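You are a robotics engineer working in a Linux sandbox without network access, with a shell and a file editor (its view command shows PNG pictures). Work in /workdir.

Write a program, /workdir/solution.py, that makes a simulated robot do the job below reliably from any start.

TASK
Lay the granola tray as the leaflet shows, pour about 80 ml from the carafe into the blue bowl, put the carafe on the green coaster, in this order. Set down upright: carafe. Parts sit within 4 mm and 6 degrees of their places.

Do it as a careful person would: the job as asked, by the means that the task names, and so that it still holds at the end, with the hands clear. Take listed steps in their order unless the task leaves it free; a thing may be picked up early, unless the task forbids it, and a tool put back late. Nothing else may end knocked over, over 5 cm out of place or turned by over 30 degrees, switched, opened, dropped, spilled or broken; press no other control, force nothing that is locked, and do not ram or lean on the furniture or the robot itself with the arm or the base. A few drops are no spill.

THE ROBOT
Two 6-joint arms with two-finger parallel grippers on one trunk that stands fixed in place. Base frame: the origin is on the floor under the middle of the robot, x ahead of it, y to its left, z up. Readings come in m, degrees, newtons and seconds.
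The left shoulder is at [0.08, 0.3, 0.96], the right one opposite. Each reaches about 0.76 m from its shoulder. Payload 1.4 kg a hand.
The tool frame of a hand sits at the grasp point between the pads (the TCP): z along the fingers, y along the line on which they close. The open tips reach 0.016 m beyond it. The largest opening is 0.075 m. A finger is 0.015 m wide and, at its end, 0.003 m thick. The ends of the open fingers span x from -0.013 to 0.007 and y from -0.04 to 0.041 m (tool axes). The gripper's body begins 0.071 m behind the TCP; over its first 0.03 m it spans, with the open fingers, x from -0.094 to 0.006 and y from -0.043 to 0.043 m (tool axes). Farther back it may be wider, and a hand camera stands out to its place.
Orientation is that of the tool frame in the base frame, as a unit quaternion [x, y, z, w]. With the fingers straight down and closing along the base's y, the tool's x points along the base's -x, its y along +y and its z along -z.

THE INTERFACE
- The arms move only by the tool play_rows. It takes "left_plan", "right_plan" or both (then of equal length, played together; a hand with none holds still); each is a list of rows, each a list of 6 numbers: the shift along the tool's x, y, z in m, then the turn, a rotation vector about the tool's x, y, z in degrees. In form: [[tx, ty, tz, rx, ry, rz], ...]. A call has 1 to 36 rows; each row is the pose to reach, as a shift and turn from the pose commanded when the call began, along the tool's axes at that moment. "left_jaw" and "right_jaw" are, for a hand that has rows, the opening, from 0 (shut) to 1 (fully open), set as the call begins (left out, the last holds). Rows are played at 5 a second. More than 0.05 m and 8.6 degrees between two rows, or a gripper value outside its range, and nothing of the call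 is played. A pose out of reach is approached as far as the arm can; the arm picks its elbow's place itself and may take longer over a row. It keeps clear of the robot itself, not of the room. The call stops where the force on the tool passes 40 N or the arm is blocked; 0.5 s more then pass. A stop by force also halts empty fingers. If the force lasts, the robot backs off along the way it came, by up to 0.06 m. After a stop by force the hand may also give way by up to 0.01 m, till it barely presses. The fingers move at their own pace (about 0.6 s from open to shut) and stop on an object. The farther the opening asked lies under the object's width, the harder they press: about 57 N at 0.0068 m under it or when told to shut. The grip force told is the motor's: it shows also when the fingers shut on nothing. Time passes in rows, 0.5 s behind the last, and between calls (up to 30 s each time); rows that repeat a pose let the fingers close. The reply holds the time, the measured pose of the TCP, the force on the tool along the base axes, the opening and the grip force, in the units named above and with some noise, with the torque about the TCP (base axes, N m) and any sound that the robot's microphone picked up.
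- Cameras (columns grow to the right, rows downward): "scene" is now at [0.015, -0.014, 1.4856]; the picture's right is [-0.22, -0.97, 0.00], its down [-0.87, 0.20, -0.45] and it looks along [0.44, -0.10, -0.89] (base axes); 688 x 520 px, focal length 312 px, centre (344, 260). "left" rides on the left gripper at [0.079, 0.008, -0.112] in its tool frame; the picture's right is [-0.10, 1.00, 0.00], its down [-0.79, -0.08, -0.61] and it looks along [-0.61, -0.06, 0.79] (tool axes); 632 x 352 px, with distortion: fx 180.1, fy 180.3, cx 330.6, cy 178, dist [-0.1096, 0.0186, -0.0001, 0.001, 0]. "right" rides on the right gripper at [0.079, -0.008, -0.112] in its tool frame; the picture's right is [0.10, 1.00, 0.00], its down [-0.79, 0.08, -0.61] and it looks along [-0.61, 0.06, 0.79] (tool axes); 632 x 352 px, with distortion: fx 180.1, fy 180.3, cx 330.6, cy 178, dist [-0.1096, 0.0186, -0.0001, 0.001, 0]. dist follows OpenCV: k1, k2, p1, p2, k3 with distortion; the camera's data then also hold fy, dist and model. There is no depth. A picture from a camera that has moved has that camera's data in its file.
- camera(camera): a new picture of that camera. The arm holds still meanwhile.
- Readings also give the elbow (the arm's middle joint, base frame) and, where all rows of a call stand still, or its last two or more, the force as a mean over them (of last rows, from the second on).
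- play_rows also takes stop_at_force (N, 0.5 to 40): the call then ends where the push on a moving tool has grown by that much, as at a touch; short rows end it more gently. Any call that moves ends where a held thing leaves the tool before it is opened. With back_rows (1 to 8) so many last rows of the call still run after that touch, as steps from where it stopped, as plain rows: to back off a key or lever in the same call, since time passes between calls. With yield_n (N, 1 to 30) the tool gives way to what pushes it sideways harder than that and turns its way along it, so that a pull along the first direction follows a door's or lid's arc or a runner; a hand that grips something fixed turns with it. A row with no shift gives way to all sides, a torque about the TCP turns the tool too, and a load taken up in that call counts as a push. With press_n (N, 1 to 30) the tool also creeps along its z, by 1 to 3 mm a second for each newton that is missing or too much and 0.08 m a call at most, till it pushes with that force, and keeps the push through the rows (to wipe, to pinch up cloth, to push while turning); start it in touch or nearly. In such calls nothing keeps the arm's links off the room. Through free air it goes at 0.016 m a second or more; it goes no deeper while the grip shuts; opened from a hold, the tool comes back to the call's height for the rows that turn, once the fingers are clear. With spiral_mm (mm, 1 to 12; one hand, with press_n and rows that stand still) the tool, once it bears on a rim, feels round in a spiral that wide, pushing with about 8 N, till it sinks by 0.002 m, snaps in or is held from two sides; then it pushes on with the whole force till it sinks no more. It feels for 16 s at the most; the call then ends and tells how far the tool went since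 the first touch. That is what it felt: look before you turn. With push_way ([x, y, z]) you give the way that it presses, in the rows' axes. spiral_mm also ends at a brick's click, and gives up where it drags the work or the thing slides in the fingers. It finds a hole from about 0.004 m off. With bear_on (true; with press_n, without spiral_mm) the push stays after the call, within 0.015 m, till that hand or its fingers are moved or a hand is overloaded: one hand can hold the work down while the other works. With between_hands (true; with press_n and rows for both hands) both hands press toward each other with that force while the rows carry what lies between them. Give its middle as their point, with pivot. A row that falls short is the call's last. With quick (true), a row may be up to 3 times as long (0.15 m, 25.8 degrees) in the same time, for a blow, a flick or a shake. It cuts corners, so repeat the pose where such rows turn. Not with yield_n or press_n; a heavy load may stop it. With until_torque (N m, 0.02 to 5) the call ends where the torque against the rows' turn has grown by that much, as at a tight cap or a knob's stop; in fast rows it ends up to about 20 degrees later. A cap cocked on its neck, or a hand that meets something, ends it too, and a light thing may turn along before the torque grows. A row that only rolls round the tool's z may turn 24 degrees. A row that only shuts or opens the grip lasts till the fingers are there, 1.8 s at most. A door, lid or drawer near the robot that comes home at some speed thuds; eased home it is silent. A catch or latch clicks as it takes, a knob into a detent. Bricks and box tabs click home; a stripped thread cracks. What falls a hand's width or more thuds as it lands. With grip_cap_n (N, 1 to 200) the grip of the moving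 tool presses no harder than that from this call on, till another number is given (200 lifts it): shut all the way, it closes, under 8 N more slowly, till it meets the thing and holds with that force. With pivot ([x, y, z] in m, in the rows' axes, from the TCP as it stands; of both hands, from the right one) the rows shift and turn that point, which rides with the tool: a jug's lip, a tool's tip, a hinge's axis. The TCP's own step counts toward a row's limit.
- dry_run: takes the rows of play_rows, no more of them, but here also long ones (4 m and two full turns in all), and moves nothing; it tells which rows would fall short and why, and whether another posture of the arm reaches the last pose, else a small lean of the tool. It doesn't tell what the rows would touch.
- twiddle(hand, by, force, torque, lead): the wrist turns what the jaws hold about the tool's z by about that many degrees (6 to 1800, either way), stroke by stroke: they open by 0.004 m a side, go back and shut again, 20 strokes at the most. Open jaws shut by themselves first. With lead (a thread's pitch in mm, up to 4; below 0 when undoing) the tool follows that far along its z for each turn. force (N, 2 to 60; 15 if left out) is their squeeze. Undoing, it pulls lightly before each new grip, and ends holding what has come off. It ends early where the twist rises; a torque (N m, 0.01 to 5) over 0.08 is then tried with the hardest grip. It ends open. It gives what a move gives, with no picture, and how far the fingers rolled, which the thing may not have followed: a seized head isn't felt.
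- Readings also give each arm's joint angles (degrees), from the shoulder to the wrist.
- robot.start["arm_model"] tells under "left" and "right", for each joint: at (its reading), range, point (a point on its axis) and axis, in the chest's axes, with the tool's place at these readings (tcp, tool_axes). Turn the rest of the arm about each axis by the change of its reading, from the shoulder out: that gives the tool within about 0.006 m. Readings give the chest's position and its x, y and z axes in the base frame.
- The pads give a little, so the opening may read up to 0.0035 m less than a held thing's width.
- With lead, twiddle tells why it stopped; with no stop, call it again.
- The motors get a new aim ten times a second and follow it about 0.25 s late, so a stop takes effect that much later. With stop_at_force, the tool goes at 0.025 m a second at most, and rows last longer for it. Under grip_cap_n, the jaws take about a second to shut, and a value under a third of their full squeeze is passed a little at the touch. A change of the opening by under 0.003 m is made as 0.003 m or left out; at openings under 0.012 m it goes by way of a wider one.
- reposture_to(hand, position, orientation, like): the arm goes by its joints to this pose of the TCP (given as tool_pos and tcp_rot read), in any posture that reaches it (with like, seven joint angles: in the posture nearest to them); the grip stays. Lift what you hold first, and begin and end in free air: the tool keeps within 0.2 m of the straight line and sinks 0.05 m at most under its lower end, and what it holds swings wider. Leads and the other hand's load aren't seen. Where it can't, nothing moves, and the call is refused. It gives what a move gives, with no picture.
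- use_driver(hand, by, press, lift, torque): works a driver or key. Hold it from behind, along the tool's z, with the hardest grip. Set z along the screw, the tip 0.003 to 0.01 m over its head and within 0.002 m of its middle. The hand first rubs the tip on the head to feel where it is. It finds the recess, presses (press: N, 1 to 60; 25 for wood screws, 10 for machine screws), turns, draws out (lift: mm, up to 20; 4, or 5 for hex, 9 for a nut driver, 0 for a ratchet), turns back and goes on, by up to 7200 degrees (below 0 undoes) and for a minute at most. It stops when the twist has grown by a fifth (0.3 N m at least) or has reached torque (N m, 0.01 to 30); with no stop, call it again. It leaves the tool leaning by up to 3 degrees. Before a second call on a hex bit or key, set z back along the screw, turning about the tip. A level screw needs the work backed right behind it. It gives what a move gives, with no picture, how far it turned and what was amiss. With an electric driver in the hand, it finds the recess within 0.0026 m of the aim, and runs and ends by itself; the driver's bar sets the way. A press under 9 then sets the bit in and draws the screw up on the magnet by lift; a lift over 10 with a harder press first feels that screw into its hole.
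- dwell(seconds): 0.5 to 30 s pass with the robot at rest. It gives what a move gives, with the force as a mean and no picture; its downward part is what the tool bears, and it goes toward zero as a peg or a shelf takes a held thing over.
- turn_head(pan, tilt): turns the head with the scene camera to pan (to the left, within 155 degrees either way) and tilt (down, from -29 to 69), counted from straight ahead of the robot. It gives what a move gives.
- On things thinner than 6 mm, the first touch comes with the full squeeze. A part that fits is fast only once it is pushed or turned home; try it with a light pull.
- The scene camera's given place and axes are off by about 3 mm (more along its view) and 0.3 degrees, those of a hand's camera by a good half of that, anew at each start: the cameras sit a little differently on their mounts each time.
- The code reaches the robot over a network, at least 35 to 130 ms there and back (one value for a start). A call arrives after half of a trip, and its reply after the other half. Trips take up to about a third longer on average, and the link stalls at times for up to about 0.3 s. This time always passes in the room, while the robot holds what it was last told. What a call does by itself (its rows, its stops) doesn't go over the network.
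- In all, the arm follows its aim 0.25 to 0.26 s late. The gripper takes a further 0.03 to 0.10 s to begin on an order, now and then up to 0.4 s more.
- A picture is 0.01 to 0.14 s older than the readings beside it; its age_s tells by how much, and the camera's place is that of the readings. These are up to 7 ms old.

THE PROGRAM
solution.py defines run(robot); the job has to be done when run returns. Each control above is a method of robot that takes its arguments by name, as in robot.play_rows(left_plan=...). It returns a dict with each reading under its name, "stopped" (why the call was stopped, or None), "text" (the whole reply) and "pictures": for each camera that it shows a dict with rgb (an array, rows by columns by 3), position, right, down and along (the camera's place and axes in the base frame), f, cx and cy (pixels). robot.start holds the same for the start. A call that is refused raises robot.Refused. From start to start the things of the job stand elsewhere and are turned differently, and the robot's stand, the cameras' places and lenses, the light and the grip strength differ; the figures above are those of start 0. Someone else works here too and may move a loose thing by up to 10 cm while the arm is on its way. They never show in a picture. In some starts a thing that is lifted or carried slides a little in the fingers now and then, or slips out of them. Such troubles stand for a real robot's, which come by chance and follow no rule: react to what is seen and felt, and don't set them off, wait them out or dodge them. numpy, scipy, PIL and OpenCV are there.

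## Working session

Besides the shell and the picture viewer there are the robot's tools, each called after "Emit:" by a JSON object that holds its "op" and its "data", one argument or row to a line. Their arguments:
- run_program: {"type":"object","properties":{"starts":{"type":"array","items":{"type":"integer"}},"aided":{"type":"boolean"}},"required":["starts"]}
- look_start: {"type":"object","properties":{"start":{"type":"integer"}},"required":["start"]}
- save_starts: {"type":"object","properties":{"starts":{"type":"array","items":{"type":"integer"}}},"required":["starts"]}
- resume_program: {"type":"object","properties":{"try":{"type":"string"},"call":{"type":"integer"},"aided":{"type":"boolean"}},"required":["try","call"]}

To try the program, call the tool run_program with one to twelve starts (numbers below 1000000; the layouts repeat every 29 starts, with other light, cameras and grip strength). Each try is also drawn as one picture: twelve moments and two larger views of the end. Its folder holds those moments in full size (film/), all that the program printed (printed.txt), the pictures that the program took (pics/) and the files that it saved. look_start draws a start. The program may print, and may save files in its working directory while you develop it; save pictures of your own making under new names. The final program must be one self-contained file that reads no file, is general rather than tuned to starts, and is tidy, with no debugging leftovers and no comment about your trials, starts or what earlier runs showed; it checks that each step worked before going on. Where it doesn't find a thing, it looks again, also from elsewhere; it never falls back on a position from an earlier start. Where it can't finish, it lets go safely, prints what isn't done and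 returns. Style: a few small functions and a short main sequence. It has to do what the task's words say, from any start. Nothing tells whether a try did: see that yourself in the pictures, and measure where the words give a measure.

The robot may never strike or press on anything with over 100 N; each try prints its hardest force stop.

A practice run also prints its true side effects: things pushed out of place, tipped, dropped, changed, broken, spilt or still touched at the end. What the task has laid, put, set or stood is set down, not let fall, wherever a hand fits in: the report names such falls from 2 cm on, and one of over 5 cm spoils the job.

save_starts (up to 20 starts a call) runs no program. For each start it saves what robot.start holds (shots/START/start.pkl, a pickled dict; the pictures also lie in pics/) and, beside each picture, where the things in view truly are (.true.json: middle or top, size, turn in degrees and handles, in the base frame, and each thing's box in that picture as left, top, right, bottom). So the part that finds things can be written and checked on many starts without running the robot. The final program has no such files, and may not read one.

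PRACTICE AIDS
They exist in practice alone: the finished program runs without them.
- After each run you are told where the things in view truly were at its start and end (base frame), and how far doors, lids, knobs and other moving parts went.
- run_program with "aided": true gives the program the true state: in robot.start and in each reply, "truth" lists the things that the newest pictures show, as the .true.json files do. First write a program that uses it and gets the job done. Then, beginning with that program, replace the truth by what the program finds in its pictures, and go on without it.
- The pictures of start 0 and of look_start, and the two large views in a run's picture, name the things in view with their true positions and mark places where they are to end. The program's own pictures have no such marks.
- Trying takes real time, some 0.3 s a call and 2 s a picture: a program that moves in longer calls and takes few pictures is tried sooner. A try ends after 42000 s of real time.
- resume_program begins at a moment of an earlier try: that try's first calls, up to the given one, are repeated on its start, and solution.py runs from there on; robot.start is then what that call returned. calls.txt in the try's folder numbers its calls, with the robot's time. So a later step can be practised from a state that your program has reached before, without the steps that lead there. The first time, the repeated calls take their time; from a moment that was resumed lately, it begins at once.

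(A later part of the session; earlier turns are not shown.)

Emit:
{"op": "run_program", "data": {
  "starts": [141,142,143,144,145,146,147,148,149,150]
}}

```text
start 141: the program ran to its end; ended at 653 s after 384 calls; force stops 0; side effects: none; picture: runs/044_start141/film.png
truly, at the start (base frame, m): blue bowl middle [0.509, 0.162, 0.768], turned -88.0 degrees; breakfast spoon middle [0.452, -0.602, 0.754], turned -28.0 degrees; syrup pot middle [0.445, -0.467, 0.766], turned -118.0 degrees; large granola cluster middle [0.37, 0.272, 0.755], turned -88.0 degrees; large granola cluster middle [0.353, 0.201, 0.755], turned -38.0 degrees; large granola cluster middle [0.376, 0.133, 0.755], turned 12.0 degrees; bamboo granola tray middle [0.437, -0.139, 0.75], turned -105.0 degrees; carafe middle [0.58, -0.523, 0.8], turned -118.0 degrees; green coaster top [0.4, -0.025, 0.752], turned 75.0 degrees; breakfast parts tray middle [0.448, 0.205, 0.745], turned -88.0 degrees; breakfast fittings tray middle [0.488, -0.536, 0.745], turned -118.0 degrees; breakfast leaflet middle [0.743, -0.099, 0.873], turned -91.0 degrees
truly, at the end (base frame, m): blue bowl middle [0.449, -0.135, 0.772], turned -81.0 degrees; breakfast spoon middle [0.409, -0.243, 0.758], turned -15.0 degrees; syrup pot middle [0.531, -0.051, 0.77], turned -3.0 degrees; large granola cluster middle [0.469, -0.14, 0.763], turned -35.0 degrees; large granola cluster middle [0.437, -0.152, 0.763], turned -51.0 degrees; large granola cluster middle [0.446, -0.117, 0.763], turned 41.0 degrees; bamboo granola tray middle [0.437, -0.139, 0.75], turned -105.0 degrees; carafe middle [0.401, -0.025, 0.808], turned -3.0 degrees; green coaster top [0.4, -0.025, 0.752], turned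 75.0 degrees; breakfast fittings tray middle [0.488, -0.536, 0.745], turned -118.0 degrees
79 ml poured

start 142: the program ran to its end; ended at 624 s after 351 calls; force stops 0; side effects: none; picture: runs/044_start142/film.png
truly, at the start (base frame, m): blue bowl middle [0.509, 0.345, 0.768], turned -81.0 degrees; breakfast spoon middle [0.496, -0.361, 0.754], turned 81.0 degrees; syrup pot middle [0.371, -0.412, 0.766], turned -9.0 degrees; large granola cluster middle [0.359, 0.438, 0.755], turned -81.0 degrees; large granola cluster middle [0.35, 0.366, 0.755], turned -31.0 degrees; large granola cluster middle [0.38, 0.301, 0.755], turned 19.0 degrees; bamboo granola tray middle [0.433, 0.027, 0.75], turned -73.0 degrees; carafe middle [0.379, -0.267, 0.8], turned -9.0 degrees; green coaster top [0.342, 0.104, 0.752], turned 107.0 degrees; breakfast fittings tray middle [0.422, -0.349, 0.745], turned -9.0 degrees; breakfast parts tray middle [0.443, 0.381, 0.745], turned -81.0 degrees; breakfast leaflet middle [0.733, -0.011, 0.873], turned -83.0 degrees
truly, at the end (base frame, m): blue bowl middle [0.443, 0.038, 0.772], turned -112.0 degrees; breakfast spoon middle [0.466, -0.076, 0.758], turned 17.0 degrees; syrup pot middle [0.468, 0.151, 0.77], turned 118.0 degrees; bamboo granola tray middle [0.433, 0.027, 0.75], turned -73.0 degrees; carafe middle [0.342, 0.105, 0.808], turned -37.0 degrees; breakfast fittings tray middle [0.422, -0.349, 0.745], turned -9.0 degrees; breakfast parts tray middle [0.451, 0.388, 0.745], turned -81.0 degrees
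82 ml poured

start 143: the program ran to its end; ended at 945 s after 557 calls; force stops 0; side effects: none; picture: runs/044_start143/film.png
truly, at the start (base frame, m): blue bowl middle [0.507, 0.373, 0.768], turned -80.0 degrees; breakfast spoon middle [0.481, -0.273, 0.754], turned 100.0 degrees; syrup pot middle [0.38, -0.361, 0.766], turned 10.0 degrees; large granola cluster middle [0.355, 0.463, 0.755], turned -80.0 degrees; large granola cluster middle [0.347, 0.391, 0.755], turned -30.0 degrees; large granola cluster middle [0.379, 0.326, 0.755], turned 20.0 degrees; bamboo granola tray middle [0.412, 0.063, 0.75], turned -85.0 degrees; carafe middle [0.34, -0.221, 0.8], turned 10.0 degrees; green coaster top [0.339, 0.157, 0.752], turned 95.0 degrees; breakfast fittings tray middle [0.408, -0.286, 0.745], turned 10.0 degrees; breakfast parts tray middle [0.441, 0.407, 0.745], turned -80.0 degrees; granola bar middle [0.61, -0.67, 0.748], turned -87.0 degrees
truly, at the end (base frame, m): blue bowl middle [0.425, 0.069, 0.772], turned -118.0 degrees; breakfast spoon middle [0.423, -0.045, 0.758], turned 5.0 degrees; syrup pot middle [0.47, 0.176, 0.77], turned 84.0 degrees; large granola cluster middle [0.442, 0.07, 0.763], turned -132.0 degrees; bamboo granola tray middle [0.412, 0.063, 0.75], turned -85.0 degrees; carafe middle [0.339, 0.157, 0.808], turned 15.0 degrees; breakfast parts tray middle [0.459, 0.422, 0.745], turned -81.0 degrees
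the left arm was stopped: stopped in row 7 (left hand): the held thing left the tool; the commanded pose is now the measured one; looking again
80 ml poured

start 144: the program ran to its end; ended at 780 s after 466 calls; force stops 0; side effects: none; picture: runs/044_start144/film.png
truly, at the start (base frame, m): blue bowl middle [0.603, 0.208, 0.768], turned -85.0 degrees; breakfast spoon middle [0.447, -0.478, 0.754], turned -86.0 degrees; syrup pot middle [0.557, -0.4, 0.766], turned -176.0 degrees; large granola cluster middle [0.459, 0.312, 0.755], turned -85.0 degrees; large granola cluster middle [0.445, 0.24, 0.755], turned -35.0 degrees; large granola cluster middle [0.471, 0.173, 0.755], turned 15.0 degrees; bamboo granola tray middle [0.518, -0.097, 0.75], turned -70.0 degrees; carafe middle [0.583, -0.543, 0.8], turned -176.0 degrees; green coaster top [0.423, -0.025, 0.752], turned 110.0 degrees; breakfast parts tray middle [0.539, 0.248, 0.745], turned -85.0 degrees; breakfast fittings tray middle [0.522, -0.473, 0.745], turned -176.0 degrees
truly, at the end (base frame, m): blue bowl middle [0.527, -0.088, 0.772], turned -99.0 degrees; breakfast spoon middle [0.556, -0.197, 0.758], turned 20.0 degrees; syrup pot middle [0.545, 0.028, 0.77], turned -75.0 degrees; large granola cluster middle [0.523, -0.106, 0.763], turned -165.0 degrees; large granola cluster middle [0.511, -0.075, 0.763], turned -127.0 degrees; large granola cluster middle [0.545, -0.079, 0.763], turned -12.0 degrees; bamboo granola tray middle [0.518, -0.097, 0.75], turned -70.0 degrees; carafe middle [0.423, -0.024, 0.808], turned -47.0 degrees; green coaster top [0.423, -0.025, 0.752], turned 110.0 degrees
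82 ml poured

start 145: the program ran to its end; ended at 759 s after 461 calls; force stops 0; side effects: none; picture: runs/044_start145/film.png
truly, at the start (base frame, m): blue bowl middle [0.607, 0.191, 0.768], turned -94.0 degrees; breakfast spoon middle [0.5, -0.549, 0.754], turned -19.0 degrees; syrup pot middle [0.472, -0.417, 0.766], turned -109.0 degrees; large granola cluster middle [0.48, 0.314, 0.755], turned -94.0 degrees; large granola cluster middle [0.456, 0.246, 0.755], turned -44.0 degrees; large granola cluster middle [0.471, 0.175, 0.755], turned 6.0 degrees; bamboo granola tray middle [0.506, -0.115, 0.75], turned -104.0 degrees; carafe middle [0.614, -0.451, 0.8], turned -109.0 degrees; green coaster top [0.467, -0.002, 0.752], turned 76.0 degrees; breakfast parts tray middle [0.55, 0.24, 0.745], turned -94.0 degrees; breakfast fittings tray middle [0.525, -0.478, 0.745], turned -109.0 degrees
truly, at the end (base frame, m): blue bowl middle [0.519, -0.112, 0.772], turned -115.0 degrees; breakfast spoon middle [0.481, -0.22, 0.758], turned -14.0 degrees; syrup pot middle [0.599, -0.026, 0.77], turned -22.0 degrees; large granola cluster middle [0.537, -0.116, 0.763], turned -141.0 degrees; large granola cluster middle [0.507, -0.125, 0.763], turned -41.0 degrees; large granola cluster middle [0.513, -0.091, 0.763], turned 38.0 degrees; bamboo granola tray middle [0.506, -0.115, 0.75], turned -104.0 degrees; carafe middle [0.468, -0.001, 0.808], turned -13.0 degrees; green coaster top [0.468, -0.002, 0.752], turned 76.0 degrees
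81 ml poured

start 146: the program ran to its end; ended at 795 s after 461 calls; force stops 0; side effects: none; picture: runs/044_start146/film.png
truly, at the start (base frame, m): blue bowl middle [0.458, 0.287, 0.768], turned -79.0 degrees; breakfast spoon middle [0.332, -0.368, 0.754], turned -171.0 degrees; syrup pot middle [0.419, -0.47, 0.766], turned 99.0 degrees; large granola cluster middle [0.304, 0.375, 0.755], turned -79.0 degrees; large granola cluster middle [0.298, 0.302, 0.755], turned -29.0 degrees; large granola cluster middle [0.331, 0.238, 0.755], turned 21.0 degrees; bamboo granola tray middle [0.346, -0.048, 0.75], turned -91.0 degrees; carafe middle [0.278, -0.508, 0.8], turned 99.0 degrees; green coaster top [0.282, 0.053, 0.752], turned 89.0 degrees; breakfast parts tray middle [0.391, 0.32, 0.745], turned -79.0 degrees; breakfast fittings tray middle [0.344, -0.442, 0.745], turned 99.0 degrees; breakfast leaflet middle [0.684, -0.045, 0.873], turned -92.0 degrees
truly, at the end (base frame, m): blue bowl middle [0.358, -0.042, 0.772], turned -114.0 degrees; breakfast spoon middle [0.346, -0.157, 0.758], turned 0.0 degrees; syrup pot middle [0.416, 0.06, 0.77], turned -122.0 degrees; large granola cluster middle [0.381, -0.04, 0.763], turned -177.0 degrees; large granola cluster middle [0.35, -0.024, 0.763], turned 2.0 degrees; large granola cluster middle [0.369, -0.066, 0.763], turned 60.0 degrees; bamboo granola tray middle [0.347, -0.048, 0.75], turned -91.0 degrees; carafe middle [0.284, 0.052, 0.808], turned -67.0 degrees; green coaster top [0.283, 0.053, 0.752], turned 89.0 degrees; breakfast fittings tray middle [0.344, -0.442, 0.745], turned 99.0 degrees; breakfast parts tray middle [0.391, 0.32, 0.745], turned -79.0 degrees
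the right arm was stopped: stopped in row 12 (right hand): the held thing left the tool; the commanded pose is now the measured one; looking again
79 ml poured

start 147: the program ran to its end; ended at 934 s after 549 calls; force stops 0; side effects: none; picture: runs/044_start147/film.png
truly, at the start (base frame, m): blue bowl middle [0.553, 0.187, 0.768], turned -84.0 degrees; breakfast spoon middle [0.429, -0.445, 0.754], turned -105.0 degrees; syrup pot middle [0.558, -0.407, 0.766], turned 165.0 degrees; large granola cluster middle [0.407, 0.287, 0.755], turned -84.0 degrees; large granola cluster middle [0.395, 0.216, 0.755], turned -34.0 degrees; large granola cluster middle [0.422, 0.149, 0.755], turned 16.0 degrees; bamboo granola tray middle [0.482, -0.097, 0.75], turned -92.0 degrees; carafe middle [0.535, -0.551, 0.8], turned 165.0 degrees; green coaster top [0.421, 0.005, 0.752], turned 88.0 degrees; breakfast parts tray middle [0.489, 0.226, 0.745], turned -84.0 degrees; breakfast fittings tray middle [0.501, -0.464, 0.745], turned 165.0 degrees; breakfast leaflet middle [0.793, -0.165, 0.873], turned -86.0 degrees
truly, at the end (base frame, m): blue bowl middle [0.503, -0.1, 0.772], turned -73.0 degrees; breakfast spoon middle [0.487, -0.215, 0.758], turned -1.0 degrees; syrup pot middle [0.562, -0.001, 0.77], turned -88.0 degrees; large granola cluster middle [0.522, -0.1, 0.763], turned -29.0 degrees; large granola cluster middle [0.494, -0.084, 0.763], turned -8.0 degrees; large granola cluster middle [0.492, -0.118, 0.763], turned 75.0 degrees; bamboo granola tray middle [0.49, -0.107, 0.75], turned -92.0 degrees; carafe middle [0.429, -0.006, 0.808], turned -67.0 degrees; green coaster top [0.428, -0.005, 0.752], turned 88.0 degrees
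the pot is not where it was; looking again
80 ml poured

start 148: the program ran to its end; ended at 869 s after 506 calls; force stops 0; side effects: none; picture: runs/044_start148/film.png
truly, at the start (base frame, m): blue bowl middle [0.545, 0.39, 0.768], turned -88.0 degrees; breakfast spoon middle [0.573, -0.227, 0.754], turned 177.0 degrees; syrup pot middle [0.638, -0.345, 0.766], turned 87.0 degrees; large granola cluster middle [0.407, 0.499, 0.755], turned -88.0 degrees; large granola cluster middle [0.389, 0.429, 0.755], turned -38.0 degrees; large granola cluster middle [0.412, 0.36, 0.755], turned 12.0 degrees; bamboo granola tray middle [0.517, 0.118, 0.75], turned -97.0 degrees; carafe middle [0.492, -0.353, 0.8], turned 87.0 degrees; green coaster top [0.465, 0.225, 0.752], turned 83.0 degrees; breakfast parts tray middle [0.484, 0.433, 0.745], turned -88.0 degrees; breakfast fittings tray middle [0.57, -0.302, 0.745], turned 87.0 degrees; breakfast leaflet middle [0.779, 0.095, 0.873], turned -92.0 degrees
truly, at the end (base frame, m): blue bowl middle [0.529, 0.12, 0.772], turned -114.0 degrees; breakfast spoon middle [0.504, 0.01, 0.758], turned -7.0 degrees; syrup pot middle [0.598, 0.215, 0.77], turned 160.0 degrees; bamboo granola tray middle [0.517, 0.115, 0.75], turned -97.0 degrees; carafe middle [0.464, 0.221, 0.808], turned 180.0 degrees; green coaster top [0.465, 0.223, 0.752], turned 83.0 degrees
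80 ml poured

start 149: the program ran to its end; ended at 897 s after 521 calls; force stops 0; side effects: none; picture: runs/044_start149/film.png
truly, at the start (base frame, m): blue bowl middle [0.566, 0.174, 0.768], turned -87.0 degrees; breakfast spoon middle [0.461, -0.534, 0.754], turned 1.0 degrees; syrup pot middle [0.388, -0.421, 0.766], turned -89.0 degrees; large granola cluster middle [0.425, 0.282, 0.755], turned -87.0 degrees; large granola cluster middle [0.409, 0.211, 0.755], turned -37.0 degrees; large granola cluster middle [0.433, 0.143, 0.755], turned 13.0 degrees; bamboo granola tray middle [0.458, -0.113, 0.75], turned -81.0 degrees; carafe middle [0.533, -0.402, 0.8], turned -89.0 degrees; green coaster top [0.378, -0.024, 0.752], turned 99.0 degrees; breakfast parts tray middle [0.504, 0.216, 0.745], turned -87.0 degrees; breakfast fittings tray middle [0.459, -0.459, 0.745], turned -89.0 degrees; breakfast leaflet middle [0.776, -0.175, 0.873], turned -94.0 degrees
truly, at the end (base frame, m): blue bowl middle [0.47, -0.102, 0.772], turned -115.0 degrees; breakfast spoon middle [0.476, -0.22, 0.758], turned 9.0 degrees; syrup pot middle [0.509, 0.006, 0.77], turned 62.0 degrees; large granola cluster middle [0.461, -0.124, 0.763], turned -127.0 degrees; large granola cluster middle [0.455, -0.091, 0.763], turned 180.0 degrees; large granola cluster middle [0.489, -0.1, 0.763], turned -27.0 degrees; bamboo granola tray middle [0.458, -0.113, 0.75], turned -81.0 degrees; carafe middle [0.378, -0.024, 0.808], turned -37.0 degrees; green coaster top [0.378, -0.024, 0.752], turned 99.0 degrees; breakfast fittings tray middle [0.459, -0.459, 0.745], turned -89.0 degrees
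80 ml poured

start 150: the program ran to its end; ended at 808 s after 481 calls; force stops 0; side effects: none; picture: runs/044_start150/film.png
truly, at the start (base frame, m): blue bowl middle [0.561, 0.203, 0.768], turned -86.0 degrees; breakfast spoon middle [0.471, -0.589, 0.754], turned 3.0 degrees; syrup pot middle [0.395, -0.478, 0.766], turned -87.0 degrees; large granola cluster middle [0.419, 0.309, 0.755], turned -86.0 degrees; large granola cluster middle [0.404, 0.238, 0.755], turned -36.0 degrees; large granola cluster middle [0.428, 0.17, 0.755], turned 14.0 degrees; bamboo granola tray middle [0.535, -0.087, 0.75], turned -93.0 degrees; carafe middle [0.539, -0.455, 0.8], turned -87.0 degrees; green coaster top [0.475, 0.016, 0.752], turned 87.0 degrees; breakfast parts tray middle [0.498, 0.244, 0.745], turned -86.0 degrees; breakfast fittings tray middle [0.467, -0.514, 0.745], turned -87.0 degrees
truly, at the end (base frame, m): blue bowl middle [0.548, -0.08, 0.772], turned -78.0 degrees; breakfast spoon middle [0.53, -0.195, 0.758], turned -2.0 degrees; syrup pot middle [0.607, 0.018, 0.77], turned 41.0 degrees; large granola cluster middle [0.536, -0.098, 0.763], turned -159.0 degrees; large granola cluster middle [0.565, -0.082, 0.763], turned -107.0 degrees; large granola cluster middle [0.537, -0.065, 0.763], turned 48.0 degrees; bamboo granola tray middle [0.534, -0.087, 0.75], turned -92.0 degrees; carafe middle [0.473, 0.013, 0.808], turned 31.0 degrees; green coaster top [0.473, 0.015, 0.752], turned 88.0 degrees; breakfast fittings tray middle [0.467, -0.514, 0.745], turned -87.0 degrees
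79 ml poured
```

```bash
cd /workdir/dev && cat us.py && echo ------- && cat uc.py && echo ------- && cat lu2.py && echo ------ && cat fin.py && echo ----- && cat spn.py; ls ../runs/044_start146
```

```text
"""errors (mm) from reported end positions: start | tray x y yaw | coaster x y | bowl | spoon x y yaw | pot | carafe | clusters..."""
import sys; from sol import *
for line in sys.stdin:
    if not line.strip(): continue
    p=[[float(v) for v in x.split()] for x in line.split('|')]; s,tr,co,bo,sp,po,ca,*cl=p
    yaw=rad(tr[2])
    if co:
        y2=np.arctan2(co[1]-tr[1],co[0]-tr[0])-np.arctan2(-65,-100); d=(y2-yaw+np.pi)%(2*np.pi)-np.pi; yaw+=np.clip(.55*d,-rad(.5),rad(.5))
    T=shift(tr[0]*MM,tr[1]*MM)@spin(Z,yaw); e=lambda q,P:norm((T@P)[:2,3]/MM-q[:2])
    print(int(s[0]),'bowl %.1f spoon %.1f/%.0fdeg pot %.1f carafe %.1f clusters'%(e(bo,BOWL_PLACE),e(sp,SPOON_PLACE),(sp[2]-deg(yaw)-90+180)%360-180,e(po,POT_PLACE),e(ca,COASTER)),['%.1f'%min(e(c,P) for P in CLUSTER_PLACES) for c in cl])
-------
"""uc.py RUN x y yaw: clusters' errors from an unaided try's own pictures before and after the pour, with the true tray as the reference"""
from lu import *
from lu2 import gauges
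d=glob.glob(f'/workdir/runs/{sys.argv[1]}')[0]; x,y,yaw=map(float,sys.argv[2:5]); T=shift(x*MM,y*MM,TABLE)@spin(Z,rad(yaw))
num=lambda f:int(f.split('/')[-1].split('_')[0]); fs=sorted(glob.glob(d+'/pics/*.png'),key=num); n=gauges(d)[0][0][0]
k=max(i for i,f in enumerate(fs) if 'scene' in f and num(f)<n); ims=[]
for f in fs[k-4:k]+fs[-2:]:
    p,side=pic(d,num(f)); cam=camera_pose(p); tool=cam@inv(mount(side)); B=Belief(); ce=B.add(spread(15,15,4,4))
    v=View(p,B,lambda s:cam@as_pose(s[ce]),ce,[carry(tool,q) for q in gripper(.05)[:5]])
    tray=Thing(B,TRAY); tray.put(T,np.zeros(6)); bowl=Thing(B,BOWL); bowl.put(T@BOWL_PLACE,spread(2,.2,.2,0))
    for _ in range(3): a=v.without(v.covered(bowl.pieces())).fit(tray); b=v.fit(bowl); B.cov[ce,ce]+=spread(3,3,1,1)**2*(_<2)
    if num(f)<n:
        cl=[Thing(B,CLUSTER) for _ in range(3)]
        for c,P in zip(cl,CLUSTER_PLACES): c.put(T@P,spread(4,.2,.2,0))
        wall=v.covered(bowl.pieces())&~v.covered([carry(bowl.pose(),lathe((57,48)))])
        ok=[v.without(wall|v.covered([o.points() for o in cl if o is not c])).fit(c) for c in cl]
        print(num(f),side,a,b,ok,*[(inv(T@P)@c.pose())[:2,3]*1e3 for c,P in zip(cl,CLUSTER_PLACES)])
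    u,w=np.meshgrid(np.arange(-45,45,.2),np.arange(45,-45,-.2)); im=cv2.remap(v.rgb[...,::-1],v.pixels(carry(T@BOWL_PLACE,MM*np.dstack([u,w,0*u+(22 if num(f)>n else 14)]))).astype(np.float32),None,cv2.INTER_CUBIC).clip(0,255).astype(np.uint8).copy()
    for P in CLUSTER_PLACES: q=(inv(BOWL_PLACE)@P)[:2,3]*1e3; cv2.circle(im,(int((q[0]+45)*5),int((45-q[1])*5)),20,(0,0,255),1)
    cv2.putText(im,str(num(f)),(5,20),0,.6,(0,0,255),2); ims.append(im)
cv2.imwrite('a.png',U.mont(ims,3,1))
-------
"""independent ml for unaided tries"""
from lu import *
def gauges(d):
    calls=[l.split() for l in open(d+'/calls.txt') if l[0].isdigit()]; pics=sorted(int(f.split('/')[-1].split('_')[0]) for f in glob.glob(d+'/pics/*.png')); pics=[p for p in pics if p>0]
    cams=[i for i,c in enumerate(calls) if c[3]=='camera']; assert len(cams)==len(pics),(len(cams),len(pics))
    dw=[i for i,c in enumerate(calls) if c[3]=='dwell' and float(c[1])-float(calls[i-1][1])>2.8]
    after=lambda i:int(np.searchsorted(cams,i)); k=after(dw[0])
    return [[(pics[k-2],2)]]+[[(pics[after(i)+1],10),(pics[after(i)+2],0)] for i in dw]
if __name__=='__main__':
  for run in sys.argv[1:]:
    for d in sorted(glob.glob(f'/workdir/runs/{run}*')):
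        G=gauges(d); lv=[1e3*milk_level([milk_line(*fitted(d,n,t)[1:]) for n,t in g],0,1) for g in G]
        print(d.split('/')[-1],[[n for n,t in g] for g in G],np.array(lv),'-> %.0f ml'%((lv[0]-lv[-1])*1.78),'| said',[l.strip() for l in open(d+'/printed.txt') if 'ml' in l])
------
"""fin.py RUN [pre]: for each try the last close picture of the tray (or the last one before the pour)"""
import sys,glob,cv2,json,numpy as np,util as U
from lu2 import gauges
ims=[]
for d in sorted(glob.glob(f'/workdir/runs/{sys.argv[1]}*')):
    fs=sorted(glob.glob(d+'/pics/*.png'),key=lambda f:int(f.split('/')[-1].split('_')[0]))
    if len(sys.argv)>2:
        n=gauges(d)[0][0][0]; k=max(i for i,f in enumerate(fs) if 'scene' in f and int(f.split('/')[-1].split('_')[0])<n); f=fs[k-1]
    else: f=[f for f in fs if 'scene' not in f][-1]
    im=cv2.rotate(cv2.imread(f),cv2.ROTATE_180)[20:320,130:470]; im=cv2.resize(im,None,fx=1.45,fy=1.45,interpolation=cv2.INTER_CUBIC)
    cv2.putText(im,d.split('start')[-1]+' '+f.split('/')[-1],(5,20),0,.6,(0,0,255),2); ims.append(im)
cv2.imwrite('/workdir/dev/'+('b' if len(sys.argv)>2 else 'a')+'.png',U.mont(ims,4,1))
-----
"""spn.py RUN: for each try, the spoon in the picture that shows most of it after it was laid"""
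import sys,glob,cv2,numpy as np,util as U
from lu2 import gauges
ims=[]; num=lambda f:int(f.split('/')[-1].split('_')[0])
for d in sorted(glob.glob(f'/workdir/runs/{sys.argv[1]}*')):
    fs=sorted(glob.glob(d+'/pics/*.png'),key=num); n=gauges(d)[0][0][0]; best=[]
    for f in [f for f in fs if 'scene' not in f and n-45<num(f)<n-15 or 'scene' not in f and num(f)>n]:
        im=cv2.rotate(cv2.imread(f),cv2.ROTATE_180); h=cv2.cvtColor(im,cv2.COLOR_BGR2HSV)
        m=((h[...,0]>50)&(h[...,0]<80)&(h[...,1]>120)&(h[...,2]>50)).astype(np.uint8); k,l,s,c=cv2.connectedComponentsWithStats(m)
        for i in range(1,k):
            if s[i,4]>150:
                p=np.argwhere(l==i); w=np.sqrt(np.linalg.eigvalsh(np.cov(p.T)))
                if w[1]>3.2*w[0] and 90<c[i][1]<290: best.append((s[i,4],f,im,c[i]))
    _,f,im,c=max(best,key=lambda b:b[0]); im=cv2.resize(cv2.getRectSubPix(im,(220,200),tuple(c)),None,fx=2.2,fy=2.2,interpolation=cv2.INTER_CUBIC)
    im=(255*(im/255)**.75).astype(np.uint8); cv2.putText(im,d.split('start')[-1]+' '+f.split('/')[-1],(5,20),0,.6,(0,0,255),2); ims.append(im)
cv2.imwrite('/workdir/dev/a.png',U.mont(ims,4,1))
calls.txt
film
film.png
pics
printed.txt
solution.py
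```

```bash
cd /workdir/dev && python us.py <<'E'
141|437 -139 -105|400 -25|449 -135|409 -243 -15|531 -51|401 -25|469 -140|437 -152|446 -117
142|433 27 -73|342 104|443 38|466 -76 17|468 151|342 105
143|412 63 -85|339 157|425 69|423 -45 5|470 176|339 157|442 70
144|518 -97 -70|423 -25|527 -88|556 -197 20|545 28|423 -24|523 -106|511 -75|545 -79
145|506 -115 -104|468 -2|519 -112|481 -220 -14|599 -26|468 -1|537 -116|507 -125|513 -91
146|347 -48 -91|283 53|358 -42|346 -157 0|416 60|284 52|381 -40|350 -24|369 -66
147|490 -107 -92|428 -5|503 -100|487 -215 -1|562 -1|429 -6|522 -100|494 -84|492 -118
148|517 115 -97|465 223|529 120|504 10 -7|598 215|464 221
149|458 -113 -81|378 -24|470 -102|476 -220 9|509 6|378 -24|461 -124|455 -91|489 -100
150|534 -87 -92|473 15|548 -80|530 -195 -2|607 18|473 13|536 -98|565 -82|537 -65
E
python lu2.py 044; python fin.py 044 pre; python fin.py 044; cp a.png c.png; python spn.py 044
```

```text
141 bowl 1.7 spoon 0.3/0deg pot 1.4 carafe 1.0 clusters ['1.4', '1.9', '1.0']
142 bowl 1.8 spoon 1.7/0deg pot 1.5 carafe 1.2 clusters []
143 bowl 1.9 spoon 1.8/0deg pot 0.7 carafe 0.3 clusters ['1.9']
144 bowl 0.8 spoon 2.0/0deg pot 0.4 carafe 1.1 clusters ['1.0', '1.3', '1.7']
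145 bowl 0.2 spoon 1.6/0deg pot 1.2 carafe 1.2 clusters ['1.5', '2.0', '2.4']
146 bowl 1.1 spoon 1.1/1deg pot 1.1 carafe 1.1 clusters ['3.4', '1.1', '21.1']
147 bowl 1.6 spoon 0.5/1deg pot 0.6 carafe 1.3 clusters ['2.0', '1.1', '0.2']
148 bowl 0.9 spoon 2.2/0deg pot 1.3 carafe 1.7 clusters []
149 bowl 3.4 spoon 1.2/0deg pot 1.8 carafe 0.4 clusters ['1.0', '1.9', '2.3']
150 bowl 2.3 spoon 0.1/0deg pot 1.2 carafe 2.3 clusters ['0.2', '0.8', '0.9']
044_start141 [[388], [395, 397], [405, 407]] [78. 42. 32.] -> 82 ml | said ['79 ml poured']
044_start142 [[351], [358, 360], [368, 370]] [77.5 49.5 35.5] -> 75 ml | said ['82 ml poured']
044_start143 [[566], [574, 576], [583, 585]] [66.5 35.5 21.5] -> 80 ml | said ['80 ml poured']
044_start144 [[468], [475, 477], [485, 487]] [67.  40.5 28.5] -> 69 ml | said ['82 ml poured']
044_start145 [[467], [475, 477], [485, 487]] [67. 33. 22.] -> 80 ml | said ['81 ml poured']
044_start146 [[466], [473, 475], [483, 485]] [72.  34.  25.5] -> 83 ml | said ['79 ml poured']
044_start147 [[560], [568, 570], [577, 579]] [67.  35.5 22. ] -> 80 ml | said ['80 ml poured']
044_start148 [[475], [482, 484], [492, 494]] [69.  36.  23.5] -> 81 ml | said ['80 ml poured']
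044_start149 [[528], [536, 538], [545, 547]] [83. 45. 35.] -> 85 ml | said ['80 ml poured']
044_start150 [[481], [489, 491], [500, 502]] [81.5 45.  36.5] -> 80 ml | said ['79 ml poured']
```

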